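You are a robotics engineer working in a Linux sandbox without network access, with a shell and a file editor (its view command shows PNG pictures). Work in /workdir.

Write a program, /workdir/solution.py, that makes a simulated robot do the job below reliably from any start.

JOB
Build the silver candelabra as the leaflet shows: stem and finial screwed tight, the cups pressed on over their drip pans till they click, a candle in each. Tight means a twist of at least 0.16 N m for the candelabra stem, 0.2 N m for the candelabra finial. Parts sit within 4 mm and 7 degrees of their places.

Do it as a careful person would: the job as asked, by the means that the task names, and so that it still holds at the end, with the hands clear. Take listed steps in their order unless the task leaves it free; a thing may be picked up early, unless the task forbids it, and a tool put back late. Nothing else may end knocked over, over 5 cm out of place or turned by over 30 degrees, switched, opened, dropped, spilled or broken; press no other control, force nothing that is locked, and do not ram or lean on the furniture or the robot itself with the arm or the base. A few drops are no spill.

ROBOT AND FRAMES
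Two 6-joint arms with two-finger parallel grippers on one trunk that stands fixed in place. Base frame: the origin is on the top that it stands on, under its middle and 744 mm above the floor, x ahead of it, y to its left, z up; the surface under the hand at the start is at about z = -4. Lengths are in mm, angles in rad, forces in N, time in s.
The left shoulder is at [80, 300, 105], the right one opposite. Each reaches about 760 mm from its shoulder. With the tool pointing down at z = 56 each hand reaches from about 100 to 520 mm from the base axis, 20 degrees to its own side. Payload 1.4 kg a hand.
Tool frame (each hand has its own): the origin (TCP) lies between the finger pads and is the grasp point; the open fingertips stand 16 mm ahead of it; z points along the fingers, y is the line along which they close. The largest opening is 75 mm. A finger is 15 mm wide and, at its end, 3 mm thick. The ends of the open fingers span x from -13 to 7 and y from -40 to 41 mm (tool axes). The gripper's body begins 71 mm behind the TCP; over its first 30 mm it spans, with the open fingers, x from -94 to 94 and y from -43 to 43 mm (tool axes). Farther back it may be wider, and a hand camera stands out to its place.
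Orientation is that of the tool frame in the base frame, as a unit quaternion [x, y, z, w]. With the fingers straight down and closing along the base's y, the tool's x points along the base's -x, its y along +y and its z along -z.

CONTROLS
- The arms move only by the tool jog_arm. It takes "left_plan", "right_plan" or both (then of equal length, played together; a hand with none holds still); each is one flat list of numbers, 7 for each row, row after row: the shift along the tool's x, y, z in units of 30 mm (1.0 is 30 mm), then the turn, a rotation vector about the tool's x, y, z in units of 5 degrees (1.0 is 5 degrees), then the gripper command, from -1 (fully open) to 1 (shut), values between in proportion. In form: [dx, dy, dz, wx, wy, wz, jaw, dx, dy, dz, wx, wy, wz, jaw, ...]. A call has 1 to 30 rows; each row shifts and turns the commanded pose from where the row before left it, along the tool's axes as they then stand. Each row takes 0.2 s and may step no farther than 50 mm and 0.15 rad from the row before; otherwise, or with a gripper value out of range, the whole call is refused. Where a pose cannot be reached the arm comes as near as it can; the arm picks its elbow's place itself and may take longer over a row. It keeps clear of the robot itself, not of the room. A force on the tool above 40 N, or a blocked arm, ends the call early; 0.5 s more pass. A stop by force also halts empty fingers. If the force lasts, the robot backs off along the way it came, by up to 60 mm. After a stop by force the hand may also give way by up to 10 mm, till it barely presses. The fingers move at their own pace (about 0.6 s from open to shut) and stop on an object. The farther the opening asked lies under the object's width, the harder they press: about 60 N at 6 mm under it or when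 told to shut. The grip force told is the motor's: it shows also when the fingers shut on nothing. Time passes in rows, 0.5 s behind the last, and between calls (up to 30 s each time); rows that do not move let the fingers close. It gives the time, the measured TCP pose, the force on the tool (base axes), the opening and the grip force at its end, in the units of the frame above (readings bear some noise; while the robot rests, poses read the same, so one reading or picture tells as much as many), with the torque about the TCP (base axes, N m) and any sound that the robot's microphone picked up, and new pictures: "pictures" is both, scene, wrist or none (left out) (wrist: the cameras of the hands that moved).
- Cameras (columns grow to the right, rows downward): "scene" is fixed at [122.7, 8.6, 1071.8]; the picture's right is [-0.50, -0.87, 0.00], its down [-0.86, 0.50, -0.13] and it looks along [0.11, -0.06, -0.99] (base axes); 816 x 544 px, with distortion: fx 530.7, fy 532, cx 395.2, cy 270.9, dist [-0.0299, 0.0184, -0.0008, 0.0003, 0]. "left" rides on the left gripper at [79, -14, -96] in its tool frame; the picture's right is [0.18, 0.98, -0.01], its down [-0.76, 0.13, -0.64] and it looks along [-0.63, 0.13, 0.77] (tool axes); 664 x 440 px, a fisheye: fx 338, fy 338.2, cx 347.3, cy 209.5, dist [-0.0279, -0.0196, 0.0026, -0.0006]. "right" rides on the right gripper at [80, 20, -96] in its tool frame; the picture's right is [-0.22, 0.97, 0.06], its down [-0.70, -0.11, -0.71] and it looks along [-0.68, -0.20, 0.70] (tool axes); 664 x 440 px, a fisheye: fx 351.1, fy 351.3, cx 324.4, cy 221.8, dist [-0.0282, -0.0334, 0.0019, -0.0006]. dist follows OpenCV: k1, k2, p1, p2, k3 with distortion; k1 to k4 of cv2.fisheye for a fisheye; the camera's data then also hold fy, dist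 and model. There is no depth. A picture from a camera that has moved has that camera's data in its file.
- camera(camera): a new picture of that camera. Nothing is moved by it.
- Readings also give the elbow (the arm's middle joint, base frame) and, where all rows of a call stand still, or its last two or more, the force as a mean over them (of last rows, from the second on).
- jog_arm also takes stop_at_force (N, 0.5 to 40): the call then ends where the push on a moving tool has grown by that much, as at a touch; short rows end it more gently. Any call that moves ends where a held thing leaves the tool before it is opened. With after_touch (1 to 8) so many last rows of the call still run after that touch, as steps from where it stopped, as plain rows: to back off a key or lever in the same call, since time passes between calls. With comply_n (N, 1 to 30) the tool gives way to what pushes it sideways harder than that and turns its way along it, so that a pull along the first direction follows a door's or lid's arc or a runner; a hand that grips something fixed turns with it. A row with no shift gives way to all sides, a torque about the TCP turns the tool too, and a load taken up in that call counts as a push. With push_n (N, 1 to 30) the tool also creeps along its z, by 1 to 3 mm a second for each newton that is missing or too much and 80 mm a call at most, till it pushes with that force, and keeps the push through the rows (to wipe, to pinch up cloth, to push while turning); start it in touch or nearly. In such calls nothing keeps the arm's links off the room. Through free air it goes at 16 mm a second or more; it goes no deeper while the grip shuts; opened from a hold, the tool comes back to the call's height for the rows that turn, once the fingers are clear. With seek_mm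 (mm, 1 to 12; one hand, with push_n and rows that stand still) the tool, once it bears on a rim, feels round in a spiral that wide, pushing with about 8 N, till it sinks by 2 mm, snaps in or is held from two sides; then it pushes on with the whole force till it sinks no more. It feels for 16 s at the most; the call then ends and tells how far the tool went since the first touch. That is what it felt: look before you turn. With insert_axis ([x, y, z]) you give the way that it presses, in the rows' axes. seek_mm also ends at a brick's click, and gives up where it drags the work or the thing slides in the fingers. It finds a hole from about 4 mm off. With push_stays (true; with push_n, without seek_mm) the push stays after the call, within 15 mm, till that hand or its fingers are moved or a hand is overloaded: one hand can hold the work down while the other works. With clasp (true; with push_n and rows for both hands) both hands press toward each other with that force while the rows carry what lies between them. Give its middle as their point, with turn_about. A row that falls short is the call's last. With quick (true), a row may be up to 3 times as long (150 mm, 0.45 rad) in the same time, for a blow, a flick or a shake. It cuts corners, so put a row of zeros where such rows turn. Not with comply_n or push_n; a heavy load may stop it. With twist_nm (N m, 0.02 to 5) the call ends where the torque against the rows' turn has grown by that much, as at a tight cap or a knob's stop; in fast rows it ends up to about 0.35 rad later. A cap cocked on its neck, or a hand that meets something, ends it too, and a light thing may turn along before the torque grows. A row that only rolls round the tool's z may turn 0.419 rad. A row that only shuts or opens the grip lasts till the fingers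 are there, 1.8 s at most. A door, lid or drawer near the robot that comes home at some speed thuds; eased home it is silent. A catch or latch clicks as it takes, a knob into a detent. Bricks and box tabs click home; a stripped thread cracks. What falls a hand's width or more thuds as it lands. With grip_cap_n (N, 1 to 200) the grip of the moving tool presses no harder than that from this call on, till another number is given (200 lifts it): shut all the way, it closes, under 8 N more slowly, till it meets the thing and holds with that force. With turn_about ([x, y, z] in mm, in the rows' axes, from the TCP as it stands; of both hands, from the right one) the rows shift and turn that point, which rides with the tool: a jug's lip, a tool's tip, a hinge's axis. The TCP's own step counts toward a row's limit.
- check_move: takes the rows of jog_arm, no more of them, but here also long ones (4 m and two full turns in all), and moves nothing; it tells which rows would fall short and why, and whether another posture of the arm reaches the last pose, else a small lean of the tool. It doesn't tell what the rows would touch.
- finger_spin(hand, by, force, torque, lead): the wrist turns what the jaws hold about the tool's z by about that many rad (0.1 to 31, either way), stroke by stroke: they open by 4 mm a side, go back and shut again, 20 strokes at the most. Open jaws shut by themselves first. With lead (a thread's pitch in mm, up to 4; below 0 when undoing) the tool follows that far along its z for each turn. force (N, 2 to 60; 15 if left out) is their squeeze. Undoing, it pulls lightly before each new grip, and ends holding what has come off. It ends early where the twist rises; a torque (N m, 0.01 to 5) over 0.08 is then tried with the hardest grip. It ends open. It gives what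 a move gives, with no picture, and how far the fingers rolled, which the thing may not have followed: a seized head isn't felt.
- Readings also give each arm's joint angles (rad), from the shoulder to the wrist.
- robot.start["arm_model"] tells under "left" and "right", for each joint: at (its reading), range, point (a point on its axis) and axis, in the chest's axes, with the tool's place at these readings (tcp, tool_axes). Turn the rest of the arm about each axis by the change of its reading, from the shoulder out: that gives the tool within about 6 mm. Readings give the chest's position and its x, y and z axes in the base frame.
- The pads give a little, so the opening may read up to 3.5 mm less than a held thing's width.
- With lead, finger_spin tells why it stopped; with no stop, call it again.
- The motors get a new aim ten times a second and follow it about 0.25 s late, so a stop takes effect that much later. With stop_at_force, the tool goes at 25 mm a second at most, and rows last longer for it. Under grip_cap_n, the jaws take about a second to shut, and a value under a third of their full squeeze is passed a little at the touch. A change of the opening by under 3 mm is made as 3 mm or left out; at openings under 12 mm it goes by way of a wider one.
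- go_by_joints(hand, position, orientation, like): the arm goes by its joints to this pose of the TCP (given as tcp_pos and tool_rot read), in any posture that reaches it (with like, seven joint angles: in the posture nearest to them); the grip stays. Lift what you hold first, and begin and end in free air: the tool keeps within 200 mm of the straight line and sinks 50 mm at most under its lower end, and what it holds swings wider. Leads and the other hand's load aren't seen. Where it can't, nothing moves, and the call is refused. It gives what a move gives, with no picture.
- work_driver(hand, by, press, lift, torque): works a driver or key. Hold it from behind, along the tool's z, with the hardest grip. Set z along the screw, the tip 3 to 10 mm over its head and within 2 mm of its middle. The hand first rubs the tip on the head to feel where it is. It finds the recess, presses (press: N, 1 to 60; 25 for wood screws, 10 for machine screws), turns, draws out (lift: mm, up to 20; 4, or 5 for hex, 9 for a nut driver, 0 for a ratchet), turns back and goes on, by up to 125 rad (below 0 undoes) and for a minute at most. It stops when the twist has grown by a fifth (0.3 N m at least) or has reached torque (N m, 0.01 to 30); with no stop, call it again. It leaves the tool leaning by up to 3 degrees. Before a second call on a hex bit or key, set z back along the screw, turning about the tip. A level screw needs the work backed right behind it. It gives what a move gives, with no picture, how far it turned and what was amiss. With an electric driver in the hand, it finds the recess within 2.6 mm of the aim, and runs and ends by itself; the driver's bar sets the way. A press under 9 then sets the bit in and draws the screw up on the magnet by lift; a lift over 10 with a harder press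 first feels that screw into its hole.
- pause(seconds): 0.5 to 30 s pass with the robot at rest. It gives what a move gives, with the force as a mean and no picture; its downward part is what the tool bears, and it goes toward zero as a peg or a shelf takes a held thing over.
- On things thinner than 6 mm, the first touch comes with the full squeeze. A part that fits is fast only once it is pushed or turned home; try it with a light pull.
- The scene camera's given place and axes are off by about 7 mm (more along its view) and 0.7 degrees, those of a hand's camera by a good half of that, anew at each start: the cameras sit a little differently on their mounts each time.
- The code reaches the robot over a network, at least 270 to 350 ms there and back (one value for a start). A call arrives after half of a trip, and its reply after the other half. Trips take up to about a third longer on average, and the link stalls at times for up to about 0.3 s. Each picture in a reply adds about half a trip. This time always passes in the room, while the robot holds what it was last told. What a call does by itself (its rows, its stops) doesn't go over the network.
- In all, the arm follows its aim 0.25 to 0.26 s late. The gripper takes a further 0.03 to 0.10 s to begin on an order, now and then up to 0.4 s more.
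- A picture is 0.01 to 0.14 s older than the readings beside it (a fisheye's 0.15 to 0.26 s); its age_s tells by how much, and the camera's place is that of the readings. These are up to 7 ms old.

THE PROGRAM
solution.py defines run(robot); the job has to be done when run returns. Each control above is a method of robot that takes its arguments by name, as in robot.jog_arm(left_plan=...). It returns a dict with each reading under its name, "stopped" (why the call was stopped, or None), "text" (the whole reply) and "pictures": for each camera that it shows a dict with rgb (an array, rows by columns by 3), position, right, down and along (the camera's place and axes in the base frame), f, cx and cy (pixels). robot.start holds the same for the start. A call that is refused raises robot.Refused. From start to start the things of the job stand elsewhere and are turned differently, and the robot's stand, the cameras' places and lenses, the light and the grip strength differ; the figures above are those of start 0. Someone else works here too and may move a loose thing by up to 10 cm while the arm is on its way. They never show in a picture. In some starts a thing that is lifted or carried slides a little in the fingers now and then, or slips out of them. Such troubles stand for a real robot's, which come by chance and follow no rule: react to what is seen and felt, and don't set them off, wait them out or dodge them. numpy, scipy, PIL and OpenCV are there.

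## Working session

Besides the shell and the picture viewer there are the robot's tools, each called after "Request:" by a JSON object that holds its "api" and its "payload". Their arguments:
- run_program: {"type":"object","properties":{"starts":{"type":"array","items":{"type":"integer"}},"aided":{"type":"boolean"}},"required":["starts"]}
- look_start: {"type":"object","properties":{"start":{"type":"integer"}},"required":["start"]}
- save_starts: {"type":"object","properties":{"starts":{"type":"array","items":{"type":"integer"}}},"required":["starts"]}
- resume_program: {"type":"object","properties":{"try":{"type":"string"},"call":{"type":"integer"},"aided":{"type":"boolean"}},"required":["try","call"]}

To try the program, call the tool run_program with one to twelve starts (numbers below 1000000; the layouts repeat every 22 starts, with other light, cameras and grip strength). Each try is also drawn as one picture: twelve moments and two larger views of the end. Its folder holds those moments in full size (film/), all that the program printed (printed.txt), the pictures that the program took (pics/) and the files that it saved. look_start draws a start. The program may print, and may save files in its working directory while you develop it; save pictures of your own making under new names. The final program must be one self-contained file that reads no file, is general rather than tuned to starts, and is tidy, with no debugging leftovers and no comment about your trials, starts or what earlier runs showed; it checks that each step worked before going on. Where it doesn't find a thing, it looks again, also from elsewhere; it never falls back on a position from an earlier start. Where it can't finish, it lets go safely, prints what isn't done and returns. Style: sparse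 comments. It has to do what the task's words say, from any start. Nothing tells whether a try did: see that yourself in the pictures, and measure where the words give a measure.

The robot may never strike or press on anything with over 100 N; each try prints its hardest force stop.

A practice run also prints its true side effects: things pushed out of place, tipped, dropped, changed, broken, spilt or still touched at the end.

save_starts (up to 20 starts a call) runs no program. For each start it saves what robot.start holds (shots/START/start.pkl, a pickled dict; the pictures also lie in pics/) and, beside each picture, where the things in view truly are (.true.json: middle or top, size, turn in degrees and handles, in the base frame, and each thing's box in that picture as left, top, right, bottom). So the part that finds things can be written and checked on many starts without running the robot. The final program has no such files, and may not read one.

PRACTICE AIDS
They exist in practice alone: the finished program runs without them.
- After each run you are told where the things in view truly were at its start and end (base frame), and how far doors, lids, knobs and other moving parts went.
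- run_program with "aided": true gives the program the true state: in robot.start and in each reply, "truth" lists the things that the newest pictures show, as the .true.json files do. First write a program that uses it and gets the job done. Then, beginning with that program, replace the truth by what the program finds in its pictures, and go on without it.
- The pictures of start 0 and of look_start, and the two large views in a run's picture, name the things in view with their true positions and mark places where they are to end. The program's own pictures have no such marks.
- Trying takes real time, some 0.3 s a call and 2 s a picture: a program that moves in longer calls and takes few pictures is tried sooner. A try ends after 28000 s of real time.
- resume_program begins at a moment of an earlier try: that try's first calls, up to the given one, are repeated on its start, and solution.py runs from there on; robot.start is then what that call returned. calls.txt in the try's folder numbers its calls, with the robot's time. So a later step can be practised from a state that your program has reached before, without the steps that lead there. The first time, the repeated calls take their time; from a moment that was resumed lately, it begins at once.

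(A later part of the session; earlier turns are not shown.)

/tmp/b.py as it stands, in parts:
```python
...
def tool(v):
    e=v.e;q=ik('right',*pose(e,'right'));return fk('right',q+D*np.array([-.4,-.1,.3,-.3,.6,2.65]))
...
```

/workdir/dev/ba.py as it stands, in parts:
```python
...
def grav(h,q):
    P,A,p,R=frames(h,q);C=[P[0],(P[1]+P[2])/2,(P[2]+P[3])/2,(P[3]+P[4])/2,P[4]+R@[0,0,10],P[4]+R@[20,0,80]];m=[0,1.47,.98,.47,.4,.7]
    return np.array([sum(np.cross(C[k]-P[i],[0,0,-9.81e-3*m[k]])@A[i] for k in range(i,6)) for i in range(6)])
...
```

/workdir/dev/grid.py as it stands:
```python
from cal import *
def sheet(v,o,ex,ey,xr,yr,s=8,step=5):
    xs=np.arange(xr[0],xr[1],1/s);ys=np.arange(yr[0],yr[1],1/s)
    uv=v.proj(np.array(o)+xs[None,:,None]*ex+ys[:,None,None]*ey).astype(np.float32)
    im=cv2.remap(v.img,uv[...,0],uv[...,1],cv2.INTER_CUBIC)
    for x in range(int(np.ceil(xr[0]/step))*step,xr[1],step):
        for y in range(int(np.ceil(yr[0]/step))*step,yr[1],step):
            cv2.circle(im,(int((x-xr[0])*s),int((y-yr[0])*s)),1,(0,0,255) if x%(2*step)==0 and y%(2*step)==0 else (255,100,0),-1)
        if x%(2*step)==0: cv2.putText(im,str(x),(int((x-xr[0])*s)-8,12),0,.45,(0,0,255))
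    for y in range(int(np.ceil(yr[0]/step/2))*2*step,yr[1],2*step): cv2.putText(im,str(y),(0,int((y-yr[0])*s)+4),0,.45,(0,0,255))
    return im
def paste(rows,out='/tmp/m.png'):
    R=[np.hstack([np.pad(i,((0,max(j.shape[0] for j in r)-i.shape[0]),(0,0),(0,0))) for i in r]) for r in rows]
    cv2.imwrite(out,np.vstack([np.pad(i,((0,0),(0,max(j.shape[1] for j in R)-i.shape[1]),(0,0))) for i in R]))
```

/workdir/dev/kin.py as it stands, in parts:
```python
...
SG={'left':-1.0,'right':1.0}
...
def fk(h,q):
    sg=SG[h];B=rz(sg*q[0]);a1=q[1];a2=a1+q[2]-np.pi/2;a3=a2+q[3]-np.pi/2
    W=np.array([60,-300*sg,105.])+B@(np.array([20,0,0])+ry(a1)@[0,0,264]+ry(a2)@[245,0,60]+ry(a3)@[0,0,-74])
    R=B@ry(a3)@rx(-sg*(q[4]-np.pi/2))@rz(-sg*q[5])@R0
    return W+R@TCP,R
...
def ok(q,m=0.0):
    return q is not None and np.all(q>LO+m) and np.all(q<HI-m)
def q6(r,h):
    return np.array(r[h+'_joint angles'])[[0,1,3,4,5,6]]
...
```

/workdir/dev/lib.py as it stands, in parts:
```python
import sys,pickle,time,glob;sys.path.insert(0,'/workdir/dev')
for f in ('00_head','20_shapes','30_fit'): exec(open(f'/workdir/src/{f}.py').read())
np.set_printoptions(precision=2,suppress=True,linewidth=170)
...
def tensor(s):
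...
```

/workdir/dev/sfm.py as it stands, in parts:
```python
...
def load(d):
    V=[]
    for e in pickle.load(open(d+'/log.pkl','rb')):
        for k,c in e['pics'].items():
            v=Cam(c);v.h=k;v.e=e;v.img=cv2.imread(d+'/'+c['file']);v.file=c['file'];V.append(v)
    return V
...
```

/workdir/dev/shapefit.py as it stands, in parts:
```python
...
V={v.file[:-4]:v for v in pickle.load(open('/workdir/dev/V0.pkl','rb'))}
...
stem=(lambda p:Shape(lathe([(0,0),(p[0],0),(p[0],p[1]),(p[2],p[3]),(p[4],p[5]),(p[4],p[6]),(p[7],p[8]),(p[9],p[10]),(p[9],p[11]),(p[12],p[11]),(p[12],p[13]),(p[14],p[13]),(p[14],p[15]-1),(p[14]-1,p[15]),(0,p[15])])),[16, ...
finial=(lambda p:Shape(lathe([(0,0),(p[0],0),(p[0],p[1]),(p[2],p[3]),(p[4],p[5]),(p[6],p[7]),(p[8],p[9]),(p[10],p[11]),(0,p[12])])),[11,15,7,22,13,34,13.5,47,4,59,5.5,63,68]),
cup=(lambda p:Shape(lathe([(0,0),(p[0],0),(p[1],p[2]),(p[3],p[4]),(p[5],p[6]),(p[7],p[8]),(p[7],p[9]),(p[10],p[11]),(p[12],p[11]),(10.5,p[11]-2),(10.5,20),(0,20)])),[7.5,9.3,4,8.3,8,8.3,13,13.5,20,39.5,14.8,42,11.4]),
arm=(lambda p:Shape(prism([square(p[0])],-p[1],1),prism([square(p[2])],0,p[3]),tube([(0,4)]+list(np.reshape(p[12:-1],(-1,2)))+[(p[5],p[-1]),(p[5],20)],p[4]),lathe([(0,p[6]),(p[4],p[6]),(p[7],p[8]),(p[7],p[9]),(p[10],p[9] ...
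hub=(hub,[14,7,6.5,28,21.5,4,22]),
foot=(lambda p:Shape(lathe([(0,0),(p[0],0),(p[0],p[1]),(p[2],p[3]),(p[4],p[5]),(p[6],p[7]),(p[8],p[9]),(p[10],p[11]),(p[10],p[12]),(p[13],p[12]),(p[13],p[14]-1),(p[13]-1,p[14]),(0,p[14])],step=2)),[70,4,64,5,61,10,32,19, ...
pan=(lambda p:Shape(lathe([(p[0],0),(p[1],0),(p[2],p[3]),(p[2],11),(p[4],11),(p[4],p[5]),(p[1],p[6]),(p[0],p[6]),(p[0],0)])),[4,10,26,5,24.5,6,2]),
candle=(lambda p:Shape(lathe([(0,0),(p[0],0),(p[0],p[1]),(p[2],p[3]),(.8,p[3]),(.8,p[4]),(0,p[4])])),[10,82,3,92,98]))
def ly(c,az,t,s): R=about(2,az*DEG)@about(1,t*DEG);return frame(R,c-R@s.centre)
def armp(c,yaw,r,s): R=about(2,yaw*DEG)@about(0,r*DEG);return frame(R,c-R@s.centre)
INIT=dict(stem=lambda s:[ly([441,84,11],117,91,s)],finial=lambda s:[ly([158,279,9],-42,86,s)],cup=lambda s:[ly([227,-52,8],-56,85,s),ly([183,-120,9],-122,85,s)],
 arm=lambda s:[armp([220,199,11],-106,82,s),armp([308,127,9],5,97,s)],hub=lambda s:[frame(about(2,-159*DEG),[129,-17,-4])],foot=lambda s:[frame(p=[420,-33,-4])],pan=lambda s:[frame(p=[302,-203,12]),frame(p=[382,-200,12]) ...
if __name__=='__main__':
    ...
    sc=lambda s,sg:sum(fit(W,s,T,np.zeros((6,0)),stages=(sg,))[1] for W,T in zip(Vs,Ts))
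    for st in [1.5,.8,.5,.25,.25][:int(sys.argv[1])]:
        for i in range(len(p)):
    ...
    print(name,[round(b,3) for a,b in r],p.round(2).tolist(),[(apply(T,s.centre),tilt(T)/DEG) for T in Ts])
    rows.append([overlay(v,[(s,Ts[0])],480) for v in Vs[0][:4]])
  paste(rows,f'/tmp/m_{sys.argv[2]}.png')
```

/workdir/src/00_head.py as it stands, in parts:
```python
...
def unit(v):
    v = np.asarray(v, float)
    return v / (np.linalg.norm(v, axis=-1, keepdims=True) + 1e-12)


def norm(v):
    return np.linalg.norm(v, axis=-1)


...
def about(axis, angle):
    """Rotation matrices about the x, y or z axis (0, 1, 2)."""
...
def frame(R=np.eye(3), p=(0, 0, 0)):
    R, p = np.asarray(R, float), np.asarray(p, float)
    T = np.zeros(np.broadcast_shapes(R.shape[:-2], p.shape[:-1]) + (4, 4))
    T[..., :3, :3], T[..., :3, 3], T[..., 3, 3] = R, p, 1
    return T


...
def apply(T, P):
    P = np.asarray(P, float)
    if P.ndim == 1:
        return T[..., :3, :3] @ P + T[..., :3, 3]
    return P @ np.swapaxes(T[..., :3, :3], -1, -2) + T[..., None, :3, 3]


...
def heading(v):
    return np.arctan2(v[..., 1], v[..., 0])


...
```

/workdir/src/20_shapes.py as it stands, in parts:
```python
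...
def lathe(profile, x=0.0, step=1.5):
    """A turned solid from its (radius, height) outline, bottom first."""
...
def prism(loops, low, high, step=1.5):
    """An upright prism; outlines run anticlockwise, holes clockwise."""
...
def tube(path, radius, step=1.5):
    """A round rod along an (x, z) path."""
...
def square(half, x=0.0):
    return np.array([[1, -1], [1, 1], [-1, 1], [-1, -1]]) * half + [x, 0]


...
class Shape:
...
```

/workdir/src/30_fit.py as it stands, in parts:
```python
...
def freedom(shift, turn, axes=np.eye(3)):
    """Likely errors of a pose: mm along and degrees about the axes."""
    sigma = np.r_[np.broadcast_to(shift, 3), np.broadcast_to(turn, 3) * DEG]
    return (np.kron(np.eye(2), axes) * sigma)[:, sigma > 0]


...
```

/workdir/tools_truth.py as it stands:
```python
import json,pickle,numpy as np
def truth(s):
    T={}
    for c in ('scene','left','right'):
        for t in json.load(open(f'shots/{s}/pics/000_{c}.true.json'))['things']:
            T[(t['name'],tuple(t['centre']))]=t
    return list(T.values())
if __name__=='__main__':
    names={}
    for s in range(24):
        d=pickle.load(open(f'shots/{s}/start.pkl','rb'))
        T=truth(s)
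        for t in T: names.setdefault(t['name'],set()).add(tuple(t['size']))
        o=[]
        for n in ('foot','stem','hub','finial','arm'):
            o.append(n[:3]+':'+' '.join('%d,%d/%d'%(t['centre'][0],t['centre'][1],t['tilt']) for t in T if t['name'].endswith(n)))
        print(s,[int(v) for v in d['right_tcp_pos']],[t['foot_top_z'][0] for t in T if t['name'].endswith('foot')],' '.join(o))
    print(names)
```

View /tmp/m_finial.png

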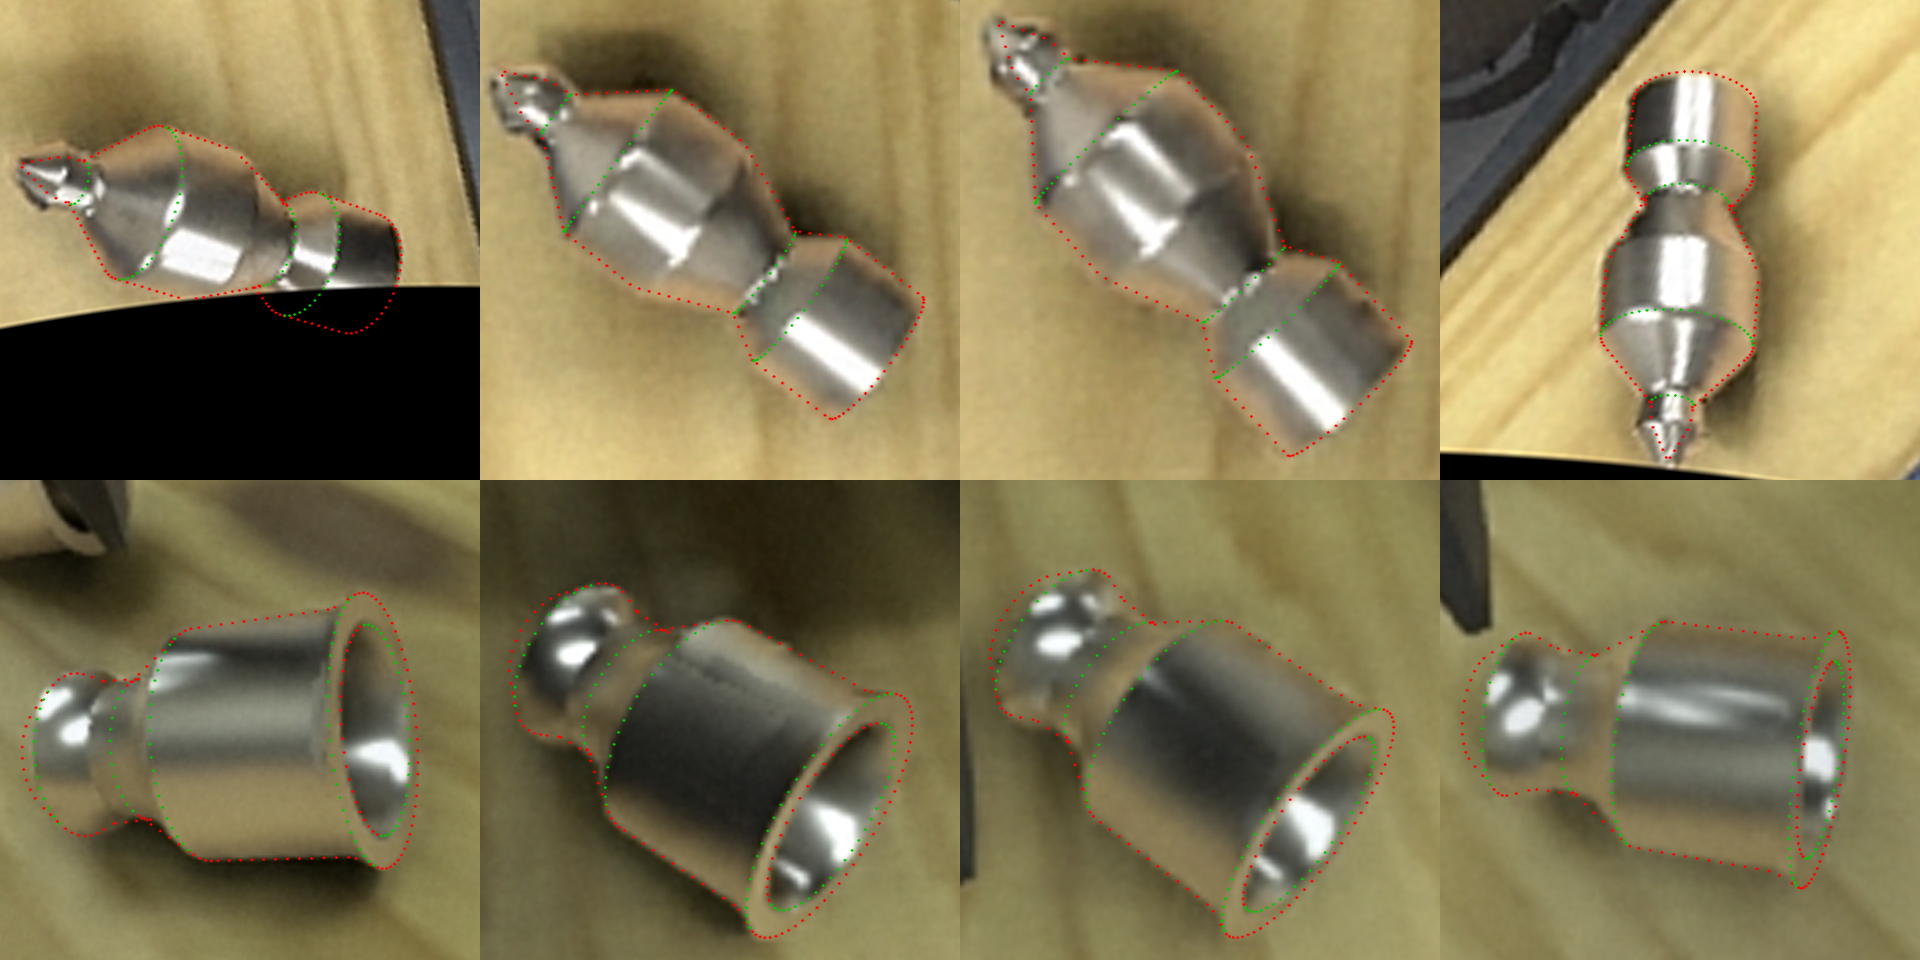

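View /tmp/m_foot.png

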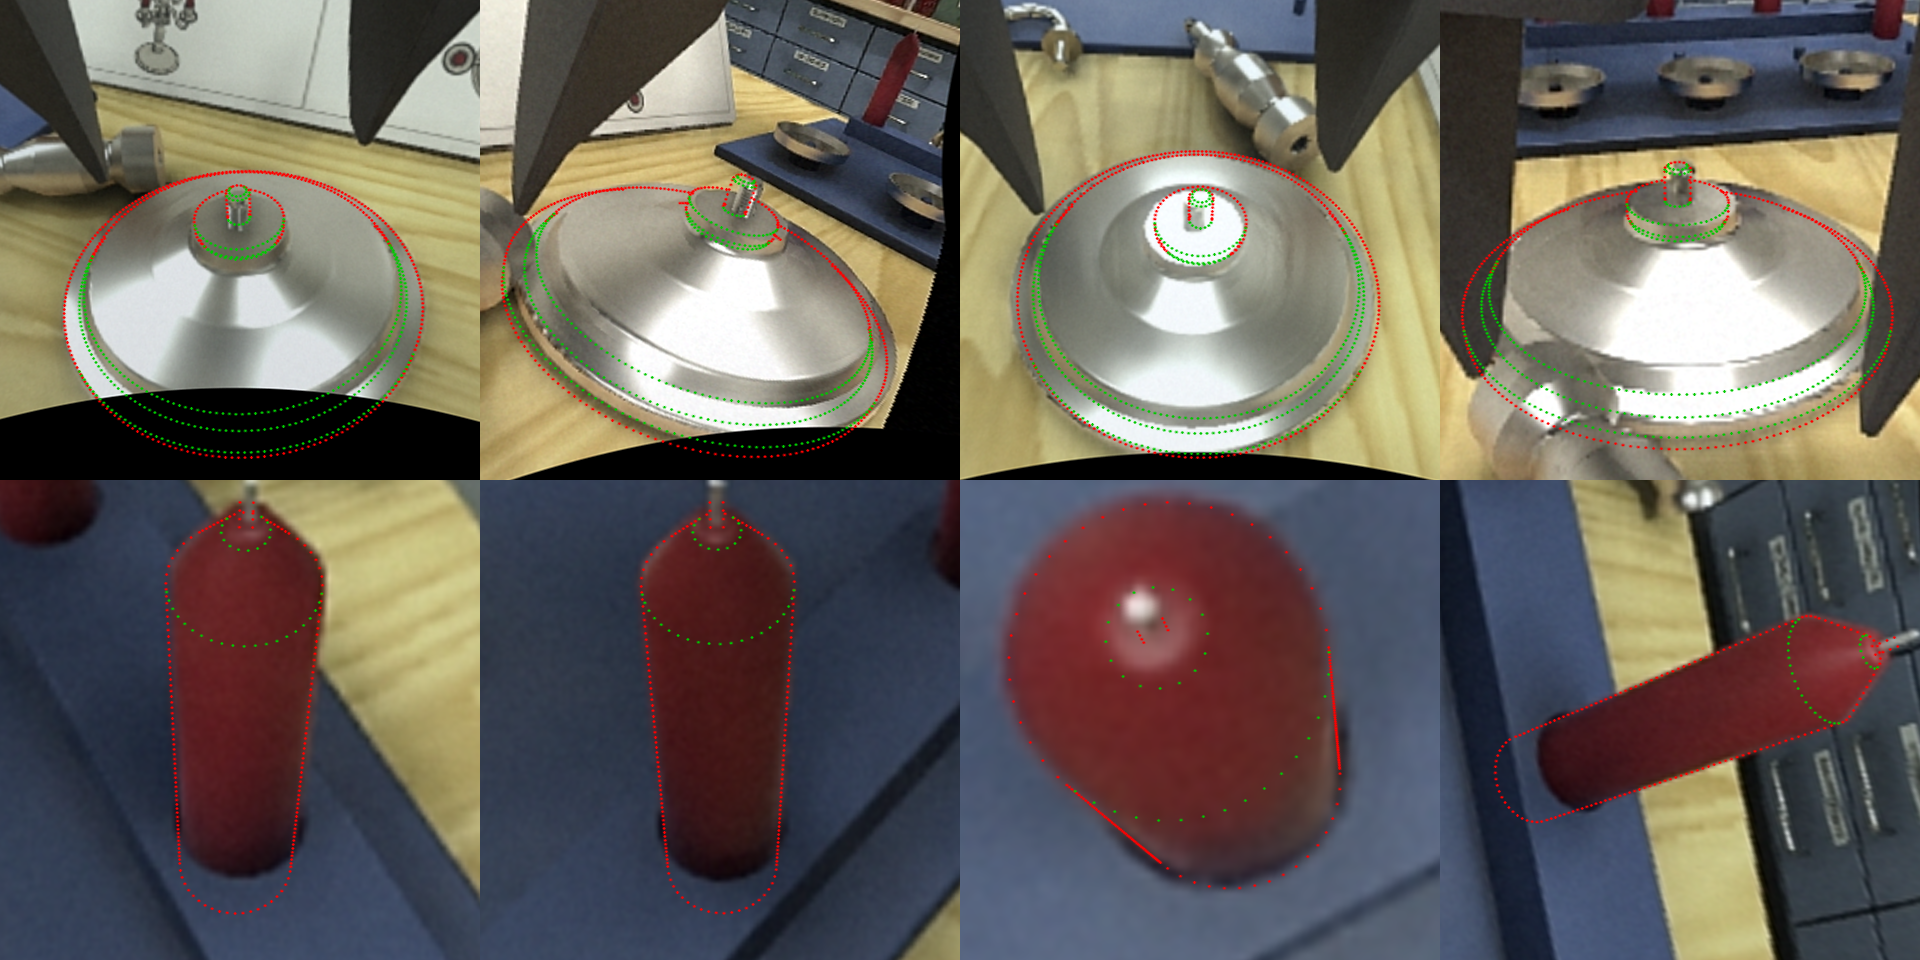

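```bash
cd /workdir/dev && cat > ring.py <<'E'
from shapefit import *
c=np.array([424.,-33.3,-4])
W=[]
for v in V.values():
    uv=v.project(c+[0,0,20]).astype(int)
    if v.h!='scene' and 20<uv[0]<640 and 10<uv[1]<330 and v.ok[uv[1],uv[0]] and v.wood.mean()>.08 and v.R[2,2]<-.3: W.append(v)
W=sorted(W,key=lambda v:norm(v.eye-c))[:12]
print([int(norm(v.eye-c)) for v in W])
t=np.linspace(0,2*np.pi,90,endpoint=False);e=np.c_[np.cos(t),np.sin(t),0*t];tg=np.cross(UP,e)
def hough(c,rs,zs):
    P=c+rs[None,:,None,None]*e+zs[:,None,None,None]*UP;H=0
    for v in W:
        uv=v.project(P);n=unit(v.project(P+.5*tg)-uv)[...,::-1]*[1,-1];u=uv.reshape(-1,90,2).astype(np.float32)
        S=cv2.remap(v.tensor(),u[...,0],u[...,1],cv2.INTER_LINEAR).reshape(*P.shape[:3],4)
        al=S[...,1]*(n[...,0]**2-n[...,1]**2)+S[...,2]*2*n[...,0]*n[...,1]
        H=H+(np.clip(al/(S[...,0]+1e-9),0,1)**3*S[...,0]/(S[...,0]+4)).mean(-1)
    return H
best=max(((np.sum(hough(c+[dx,dy,0],np.arange(54,73,.5),np.arange(-2,18,.5))**6),dx,dy) for dx in np.arange(-2,2.1,.5) for dy in np.arange(-2,2.1,.5)));print(best)
c=c+[best[1],best[2],0]
rs=np.arange(2,75,.35);zs=np.arange(-4,52,.4);H=hough(c,rs,zs)
pk=(H==ndimage.maximum_filter(H,9))&(H>.3*H.max())
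print([(round(rs[j],1),round(zs[i],1),round(H[i,j],2)) for i,j in np.argwhere(pk)].__repr__().replace('np.float64',''))
cv2.imwrite('/tmp/m.png',cv2.resize((H/H.max()*255)[::-1].astype(np.uint8),None,fx=3.5,fy=4))
E
OMP_NUM_THREADS=1 python3 ring.py
```

```text
[186, 189, 211, 237, 258, 266, 280, 293, 293, 296, 314, 316]
(np.float64(996791.6203600663), np.float64(-1.5), np.float64(-2.0))
[((68.9), (7.2), (5.25)), ((62.9), (12.4), (4.11)), ((58.0), (15.6), (4.13)), ((61.9), (25.2), (1.77)), ((19.2), (30.8), (2.98)), ((16.7), (34.0), (4.22)), ((2.4), (47.6), (1.8))]
```

View /tmp/m.png

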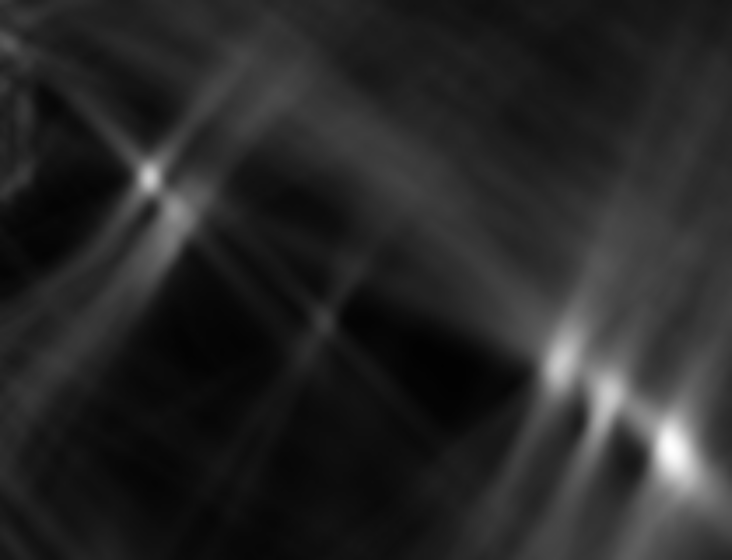

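```bash
cd /workdir/dev && python3 - <<'E'
import re
s=open('shapefit.py').read()
s=s.replace("[70,4,64,5,61,10,32,19,15,29,16,31,35,4,47]","[70,6,62.5,10,58,14.5,34.5,20,19,29,17,33.5,34,3.5,47]").replace("frame(p=[420,-33,-4])","frame(p=[422.5,-35.3,-4])")
s=s.replace("[7.5,9.3,4,8.3,8,8.3,13,13.5,20,39.5,14.8,42,11.4]","[7,9,3,8.5,6,7.7,10,13.3,17,36,14.6,38,11.4]").replace(",ly([183,-120,9],-122,85,s)","")
s=s.replace("[11,15,7,22,13,34,13.5,47,4,59,5.5,63,68]","[11,14,7.3,20.4,13,34,13,46.75,3.5,57.7,5.2,62.5,68]")
s=s.replace("[10,82,3,92,98]","[10,82,2.5,94,102]")
s=s.replace("480) for v in Vs[0][:4]","330) for v in Vs[0][:5]")
open('shapefit.py','w').write(s)
E
sed -i 's/\[1.5,.8,.5,.25,.25\]/[.8,.5,.5,.25,.25]/' shapefit.py; OMP_NUM_THREADS=1 python3 shapefit.py 4 foot cup finial
```

```text
foot [0.32668450474739075] 0.3868427276611328
foot [0.44] [68.95, 6.92, 64.1, 10.0, 57.5, 15.15, 34.5, 20.25, 21.1, 29.0, 17.0, 33.75, 34.0, 3.5, 47.5] [(array([422.55, -35.1 ,  19.75]), np.float64(0.0))]
cup [0.2632124722003937] 0.2698085308074951
cup [0.321] [6.75, 8.2, 2.6, 8.5, 5.85, 8.38, 10.8, 13.42, 17.25, 34.9, 14.72, 38.0, 11.38] [(array([227.7 , -54.02,   9.67]), np.float64(76.14488126158102))]
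finial [0.2557078003883362] 0.21905159950256348
finial [0.277] [10.88, 14.0, 7.3, 20.4, 13.0, 33.25, 13.12, 45.45, 4.03, 56.7, 5.18, 61.7, 68.0] [(array([161.26, 282.65,   9.55]), np.float64(86.05047107838338))]
```

View /tmp/m_foot.png

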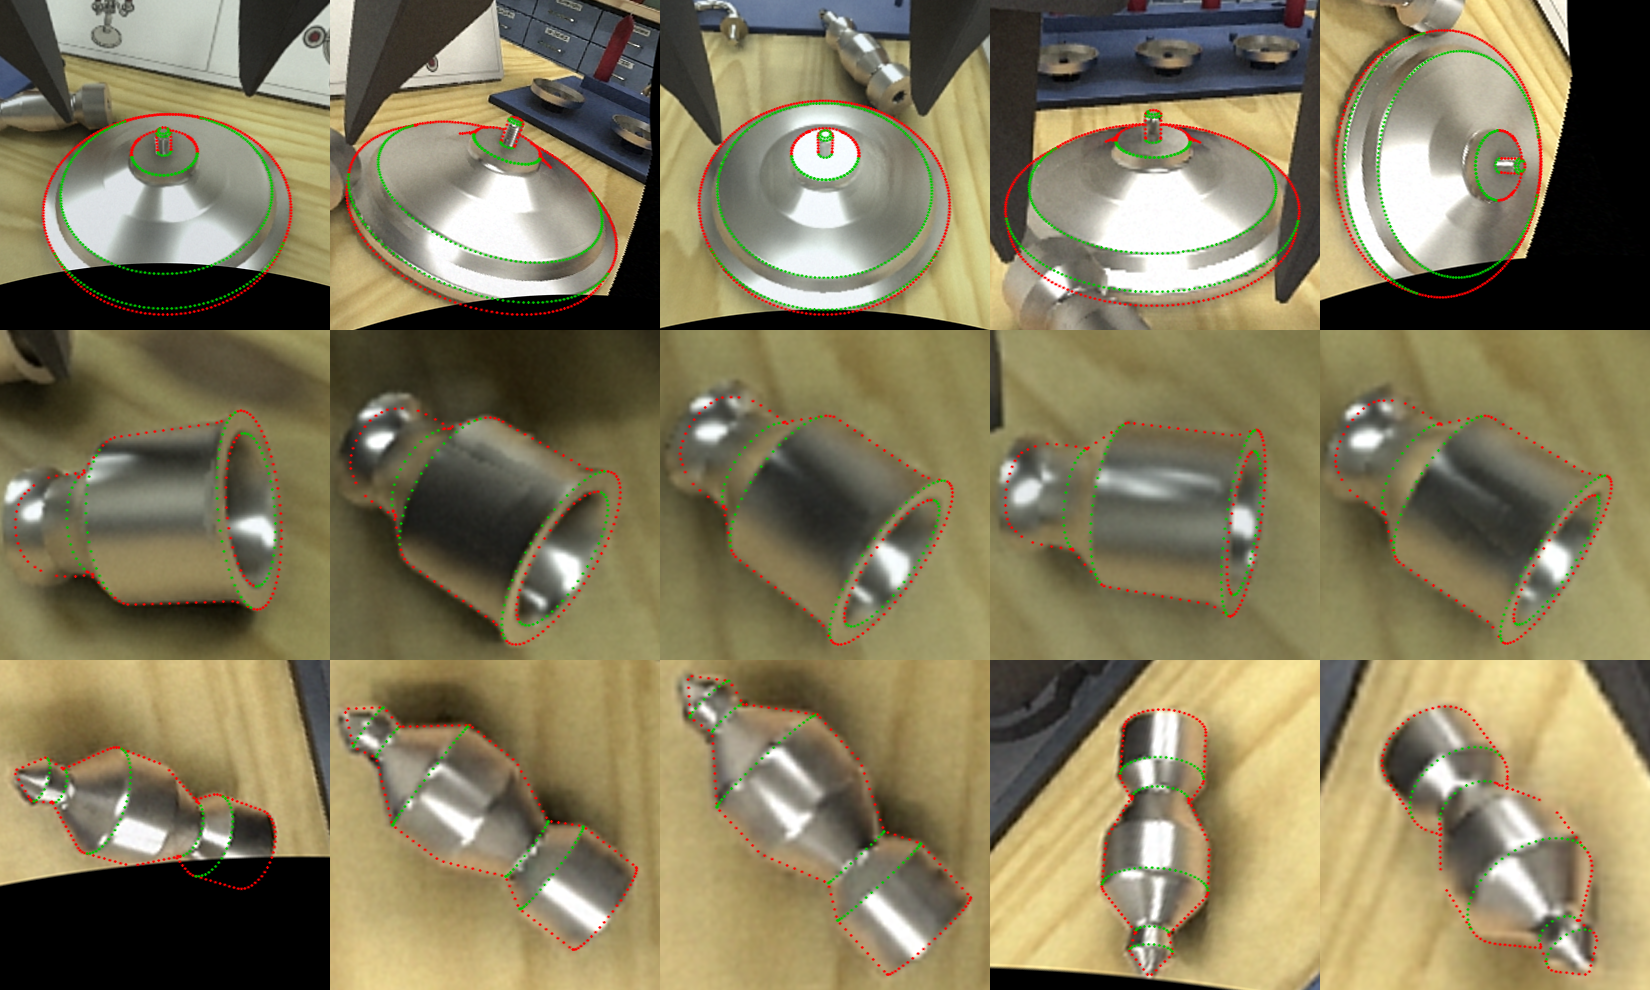

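```bash
cd /workdir/dev
cat > lag.py <<'E'
from ba import *
for d in ('004_start0','006_start0','005_start0','004_start4'):
  L=pickle.load(open(f'../runs/{d}/log.pkl','rb'))
  for h in SG:
    prev=None;A=[]
    for e in L:
        if e.get('h')==h and h+'_joint angles' in e and e['qc'] is not None:
            q=q6(e,h)
            if prev is not None and np.abs(e['qc']-prev).max()>0: A.append(np.r_[np.degrees(e['qc']-prev),np.degrees(e['qc']-q),grav(h,q)])
            prev=e['qc']
    A=np.array(A)
    if len(A)<8: continue
    A=A[np.abs(A[:,6:12]).max(1)<3];o=''
    for j in range(6):
        m=np.abs(A[:,j])>3;s=np.sign(A[m,j]);g=A[m,12+j];X=np.c_[s,g if j in(1,2,3,4) else 0*g]
        c=np.linalg.lstsq(X,A[m,6+j],rcond=None)[0];o+=' | %.2f %.2f sd%.2f'%(*c,(A[m,6+j]-X@c).std())
    print(d,h[0],len(A),o)
print(L[5]['text'])
E
python3 lag.py; cd ..; python3 tools_truth.py | cut -c1-230
```

```text
004_start0 l 26  | 0.32 0.00 sd0.17 | 0.78 0.00 sd0.23 | 0.98 -0.02 sd0.29 | 0.70 0.11 sd0.24 | 0.68 -0.33 sd0.17 | 0.55 0.00 sd0.21
004_start0 r 49  | 0.27 0.00 sd0.22 | 0.86 0.01 sd0.27 | 0.88 -0.03 sd0.34 | 0.54 -0.66 sd0.27 | 0.68 -0.32 sd0.20 | 0.73 0.00 sd0.22
006_start0 l 18  | 0.39 0.00 sd0.18 | 0.71 0.02 sd0.27 | 0.84 -0.05 sd0.27 | 0.46 0.13 sd0.12 | 0.52 -0.71 sd0.12 | 0.49 0.00 sd0.23
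006_start0 r 27  | 0.27 0.00 sd0.18 | 0.97 -0.00 sd0.34 | 1.07 -0.05 sd0.37 | 0.77 -0.07 sd0.32 | 0.56 -0.51 sd0.14 | 0.71 0.00 sd0.20
005_start0 l 29  | 0.39 0.00 sd0.08 | 1.03 0.02 sd0.20 | 1.00 -0.05 sd0.22 | 1.32 -0.32 sd0.32 | 0.94 -1.58 sd0.22 | 1.57 0.00 sd0.37
005_start0 r 13  | 0.34 0.00 sd0.25 | 1.27 0.01 sd0.40 | 1.07 -0.07 sd0.54 | 1.23 0.95 sd0.67 | 0.75 -4.97 sd0.22 | 1.19 0.00 sd0.46
004_start4 l 26  | 0.25 0.00 sd0.14 | 0.79 0.02 sd0.23 | 0.98 -0.04 sd0.22 | 0.73 0.09 sd0.15 | 0.87 -0.46 sd0.16 | 0.72 0.00 sd0.20
004_start4 r 49  | 0.30 0.00 sd0.21 | 0.96 -0.03 sd0.26 | 0.93 0.02 sd0.35 | 0.57 -0.53 sd0.28 | 0.68 -0.41 sd0.15 | 0.72 0.00 sd0.22
time: 7.9
left_tcp_pos: [397.1, 293.3, 117.3]
left_tool_rot: [-0.003, 1.0, -0.007, -0.003]
left_ft_force: [-0.6, 0.5, 0.3]
left_ft_torque: [0.0, 0.0, 0.0]
left_opening: 75.0
left_grasp_force: 0.0
left_joint angles: [0.01, 0.431, 0.0, 1.332, 1.384, 1.557, 0.016]
left_elbow: [190.0, 298.9, 345.2]
right_tcp_pos: [350.4, -248.7, 159.5]
right_tool_rot: [-0.083, 0.989, 0.012, 0.126]
right_ft_force: [2.7, 0.0, 1.2]
right_ft_torque: [0.03, 0.04, 0.03]
right_opening: 75.0
right_grasp_force: 0.1
right_joint angles: [0.175, 0.028, 0.0, 1.648, 1.213, 1.571, 0.007]
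right_elbow: [86.9, -295.1, 368.9]
right joints allow a turn about the tool's z of: [2.094, -2.094]
chest position: [-0.3, 0.1, 105.0]
chest axes: [[1.0, 0.0, 0.0], [0.0, 1.0, 0.0], [0.0, 0.0, 1.0]]
0 [397, -294, 124] [-4.0] foo:420,-33/0 ste:441,84/91 hub:129,-17/0 fin:156,282/85 arm:308,127/97 220,199/82 297,265/73 617,263/82
1 [158, -538, 124] [-8.0] foo:430,-404/0 ste:547,-389/92 hub:616,-614/0 fin:493,-240/87 arm:167,-298/78 201,-391/82 459,-272/82 675,-751/108
2 [398, -294, 124] [-3.0] foo:341,-127/0 ste:174,-152/92 hub:148,60/0 fin:414,155/85 arm:277,154/82 533,193/94 352,106/82 474,171/82
3 [398, -293, 124] [-2.0] foo:268,-2/0 ste:604,303/99 hub:216,180/15 fin:465,-110/85 arm:243,272/98 570,180/91 504,21/82 436,183/82
4 [397, -294, 124] [-7.0] foo:329,-80/0 ste:460,-127/92 hub:118,-22/0 fin:465,-26/85 arm:451,211/82 346,176/82 209,236/82 468,84/81
5 [161, -537, 124] [0.0] foo:156,-107/0 ste:342,-20/92 hub:426,-157/0 fin:256,18/85 arm:159,211/94 289,171/82 481,284/73 423,-34/82
6 [158, -538, 124] [-8.0] foo:407,-270/0 ste:313,-146/92 hub:302,-60/0 fin:223,53/85 arm:246,-169/82 175,-143/81 140,74/81 506,54/81
7 [397, -293, 124] [-5.0] foo:317,-166/0 ste:329,-14/92 hub:175,-256/0 fin:158,-20/85 arm:117,-82/82 487,-66/83 198,150/84 500,206/82
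8 [397, -294, 123] [-7.0] foo:350,-130/0 ste:216,-127/92 hub:382,79/0 fin:427,-64/87 arm:257,-59/82 303,161/71 168,121/92 525,135/81
9 [398, -294, 123] [-3.0] foo:236,-341/0 ste:547,-22/92 hub:162,181/14 fin:450,-324/85 arm:166,45/82 339,-87/82 395,0/90 473,-220/82
10 [397, -293, 123] [-9.0] foo:224,-158/0 ste:386,48/92 hub:287,38/0 fin:411,-43/85 arm:350,165/74 114,-42/82 141,139/81 478,192/104
11 [397, -294, 125] [-4.0] foo:370,-104/0 ste:501,16/86 hub:253,-135/0 fin:293,352/87 arm:174,59/107 554,165/81 204,197/81 420,70/82
12 [158, -538, 124] [-9.0] foo:358,-257/0 ste:383,30/90 hub:380,-75/0 fin:110,41/85 arm:203,191/73 249,-93/63 293,-42/103 321,50/96
13 [158, -538, 124] [-9.0] foo:391,-292/0 ste:509,-182/92 hub:233,-159/0 fin:167,-258/85 arm:176,-91/82 560,109/82 417,-103/82 334,57/72
14 [397, -293, 124] [-5.0] foo:368,77/0 ste:342,221/91 hub:589,394/0 fin:291,194/85 arm:277,271/84 163,291/82 183,516/82 400,355/82
15 [158, -538, 124] [-8.0] foo:368,-191/0 ste:88,89/92 hub:402,-33/8 fin:561,121/85 arm:235,160/109 212,21/75 439,167/105 435,207/2
16 [398, -294, 124] [-9.0] foo:359,-339/0 ste:238,-235/92 hub:315,-124/0 fin:324,-31/87 arm:150,-180/82 113,-45/82 488,-126/82 432,-246/82
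17 [158, -538, 125] [-4.0] foo:323,-294/0 ste:452,24/92 hub:487,-45/0 fin:181,-58/102 arm:332,22/82 347,-120/82 180,70/84 461,-133/82
18 [158, -538, 125] [-2.0] foo:271,-206/0 ste:295,-70/92 hub:432,-155/0 fin:528,93/85 arm:169,-32/88 327,50/91 458,104/4 411,-52/77
19 [159, -538, 124] [-8.0] foo:345,-202/0 ste:526,81/92 hub:281,221/0 fin:490,150/87 arm:122,20/82 243,43/82 465,-17/104 216,-86/82
20 [157, -538, 124] [-9.0] foo:259,-392/0 ste:490,-343/92 hub:163,-239/0 fin:332,-507/85 arm:554,-644/108 548,-276/82 569,-35/82 675,-641/103
21 [158, -538, 125] [-2.0] foo:380,-223/0 ste:493,7/98 hub:299,-28/0 fin:276,-372/85 arm:70,-116/82 479,70/105 160,-32/82 314,36/73
22 [397, -294, 124] [-4.0] foo:420,-33/0 ste:441,84/91 hub:129,-17/0 fin: arm:308,127/97 220,199/82 297,265/73 617,263/82
23 [158, -538, 124] [-8.0] foo:430,-404/0 ste:547,-389/92 hub:616,-614/0 fin:493,-240/87 arm:167,-298/78 201,-391/82 459,-272/82 675,-751/108
{'candelabra foot': {(140.0, 140.0, 47.0)}, 'candelabra hub': {(56.0, 56.0, 22.0)}, 'candelabra arm': {(92.0, 22.0, 60.0)}, 'drip pan': {(52.0, 52.0, 11.0)}, 'red candle': {(20.0, 20.0, 94.0)}, 'candelabra stem': {(32.0, 32.0, 119
```

```bash
cd /workdir && cat > src/25_parts.py <<'E'


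def hub_outline():
    quarter = np.vstack([[[27.8, -7.5], [27.8, 7.5]], arc(13.8, 33, 57, 4)])
    turns = [about(2, k * np.pi / 2)[:2, :2].T for k in range(4)]
    holes = [square(4.1, SOCKET_RADIUS)[::-1] @ t for t in turns]
    return [np.vstack([quarter @ t for t in turns]), arc(7.3, 345, 0, 24), *holes]


SOCKET_RADIUS, ARM_SPAN = 20.5, 75.0
SHAPES = {
    "foot": Shape(lathe([(0, 0), (69.5, 0), (69, 6.9), (64, 10), (57.5, 15.1), (34.5, 20.2), (21, 29), (17, 34),
                         (3.5, 34), (3.5, 46.5), (2.5, 47.5), (0, 47.5)], step=2)),
    "stem": Shape(lathe([(3.8, 12), (3.8, 0), (16, 0), (16, 14), (10.3, 22), (14.2, 34), (14.2, 56), (9, 70.8),
                         (12.4, 79), (12.4, 84), (6.9, 84), (6.9, 103.7), (3.5, 103.7), (3.5, 117.5), (2.5, 118.5),
                         (0, 118.5)])),
    "hub": Shape(prism(hub_outline(), 0, 22)),
    "finial": Shape(lathe([(3.8, 12), (3.8, 0), (11, 0), (11, 14), (7.3, 20.4), (13, 34), (13, 46.5), (3.7, 57.5),
                           (5.2, 62.5), (0, 69.5)])),
    "arm": Shape(prism([square(3.5)], -18.5, 1), prism([square(6)], 0, 5),
                 tube([(0, 4), (1.4, 19), (9.8, 26.7), (22, 23.7), (31, 11.8), (41.2, -1.6), (54.8, -6.1),
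                       (67.8, -1.1), (ARM_SPAN, 10), (ARM_SPAN, 20)], 3.6),
                 lathe([(0, 15.2), (3.6, 15.2), (11, 22), (11, 25), (3.3, 25), (3.3, 41.5), (0, 41.5)], ARM_SPAN)),
    "pan": Shape(lathe([(4.2, 2.7), (4.2, 0), (10, 0), (26, 5.5), (26, 11), (24.4, 11), (24.4, 7), (10, 2.7),
                        (4.2, 2.7), (4.2, 2.6)])),
    "cup": Shape(lathe([(0, 0), (7.5, 0), (9.5, 3.5), (8.7, 7), (8.4, 12), (13.4, 19.7), (13.4, 37.4), (14.7, 40.5),
                        (11.4, 40.5), (10.5, 38.5), (10.5, 22), (0, 22)])),
    "candle": Shape(lathe([(0, 0), (10, 0), (10, 82), (2.5, 94), (0.8, 94), (0.8, 102), (0, 102)])),
}
E
cat > src/10_arm.py <<'E'


# ---------------------------------------------------------------- kinematics

LOW = np.array([-2.583, -1.536, 0.035, -1.536, 0.035, -2.059])
HIGH = np.array([3.019, 2.059, 3.054, 1.536, 3.107, 2.059])
FLIP = np.diag([-1.0, 1.0, -1.0])
TCP = np.array([44.0, 0.0, 166.3])


class Chain:
    def __init__(self, name):
        self.name, self.side = name, SIDE[name]
        self.base = np.array([60, -300 * self.side, 105])

    def links(self, q):
        """Frames of the upper arm, forearm, wrist and tool."""
        q, s, quarter = np.moveaxis(q, -1, 0), self.side, np.pi / 2
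        upper = frame(about(2, s * q[0]), self.base) @ frame(about(1, q[1]), (20, 0, 0))
        fore = upper @ frame(about(1, q[2] - quarter), (0, 0, 264))
        wrist = fore @ frame(about(1, q[3] - quarter), (245, 0, 60))
        R = about(0, s * (quarter - q[4])) @ about(2, -s * q[5]) @ FLIP
        return upper, fore, wrist, wrist @ frame(R, R @ TCP - 74 * UP)

    def forward(self, q):
        return self.links(q)[-1]

    def inverse(self, T):
        """Joint angles for tool poses, NaN where they are too far away."""
        R = T[..., :3, :3]
        wrist = T[..., :3, 3] - R @ TCP - self.base
        turn = heading(wrist)
        M = about(2, -turn) @ R @ FLIP
        pitch = np.arctan2(M[..., 0, 2], M[..., 2, 2])
        r, z = norm(wrist[..., :2]) - 20 + 74 * np.sin(pitch), wrist[..., 2] + 74 * np.cos(pitch)
        a, b = 264, np.hypot(245, 60)
        cos = (r * r + z * z - a * a - b * b) / (2 * a * b)
        bend = np.arccos(np.where(np.abs(cos) <= 1, cos, np.nan))
        shoulder = np.arctan2(r, z) - np.arctan2(b * np.sin(bend), a + b * cos)
        elbow = bend - np.arctan2(245, 60)
        return np.stack([self.side * turn, shoulder, elbow + np.pi / 2, pitch - shoulder - elbow + np.pi / 2,
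                         np.pi / 2 + self.side * np.arcsin(np.clip(M[..., 1, 2], -1, 1)),
                         -self.side * np.arctan2(M[..., 1, 0], M[..., 1, 1])], -1)


def play(q):
    """How far the joints are from their limits."""
    return np.nan_to_num(np.minimum(q - LOW, HIGH - q).min(-1), nan=-1)
E
cd dev && sed -i "s/('00_head','20_shapes','30_fit')/('00_head','10_arm','20_shapes','25_parts','30_fit')/" lib.py && cat > p0.py <<'E'
from shapefit import *
import kin
c=Chain('left');q=np.array([.3,.4,1.3,1.,1.2,.5]);p,R=kin.fk('left',q);print(np.abs(c.forward(q)-frame(R,p)).max(),c.inverse(c.forward(q)))
out={}
for name,s in SHAPES.items():
    out[name]=[]
    for T in INIT[name](s):
        c=apply(T,s.centre);W=[]
        for v in V.values():
            uv=v.project(c).astype(int)
            if v.h!='scene' and 20<uv[0]<640 and 10<uv[1]<330 and v.ok[uv[1],uv[0]] and v.wood.mean()>.08 and v.R[2,2]<-.3: W.append(v)
        W=sorted(W,key=lambda v:norm(v.eye-c))[:6]
        T,sc=fit(W,s,T,freedom(4,5) if name not in('foot','candle') else freedom([4,4,0],0));out[name].append(T);print(name,round(sc,2),apply(T,s.centre),T[:3,2],T[:3,1])
pickle.dump(out,open('P0.pkl','wb'))
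import json
for t in json.load(open('../shots/0/pics/000_scene.true.json'))['things'][:1]: print(t)
print({t['name'] for s in range(22) for t in json.load(open(f'../shots/{s}/pics/000_scene.true.json'))['things']})
E
OMP_NUM_THREADS=1 python3 p0.py
```

```text
5.684341886080802e-14 [0.3 0.4 1.3 1.  1.2 0.5]
foot 0.43 [422.61 -34.96  19.75] [0. 0. 1.] [0. 1. 0.]
stem 0.39 [444.3   81.96  11.23] [-0.44  0.9  -0.02] [-0.9  -0.44 -0.01]
hub 0.49 [132.19 -16.5    7.06] [ 0. -0.  1.] [ 0.35 -0.94 -0.  ]
finial 0.26 [161.59 282.24   9.28] [ 0.72 -0.69  0.08] [0.69 0.72 0.  ]
arm 0.29 [224.88 197.49  11.38] [-0.96  0.27  0.11] [ 0.1  -0.04  0.99]
arm 0.29 [312.54 125.39   9.12] [ 0.07 -0.98 -0.16] [ 0.02 -0.16  0.99]
pan 0.41 [ 302.74 -203.77   17.31] [-0.01  0.02  1.  ] [-0.02  1.   -0.02]
pan 0.46 [ 383.27 -202.28   16.48] [-0.03  0.01  1.  ] [-0.03  1.   -0.01]
cup 0.3 [227.03 -52.97   9.5 ] [ 0.51 -0.83  0.23] [0.85 0.52 0.01]
candle 0.48 [ 306.1  -356.06   54.6 ] [0. 0. 1.] [0. 1. 0.]
{'name': 'candelabra foot', 'centre': [420.0, -33.0, 19.0], 'size': [140.0, 140.0, 47.0], 'yaw': -105.0, 'tilt': 0, 'foot_top_z': [-4.0, 43.0], 'box': [302, 173, 369, 239]}
{'candelabra hub', 'candelabra stem', 'drip pan', 'candelabra foot', 'candelabra arm', 'candelabra finial', 'red candle'}
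```

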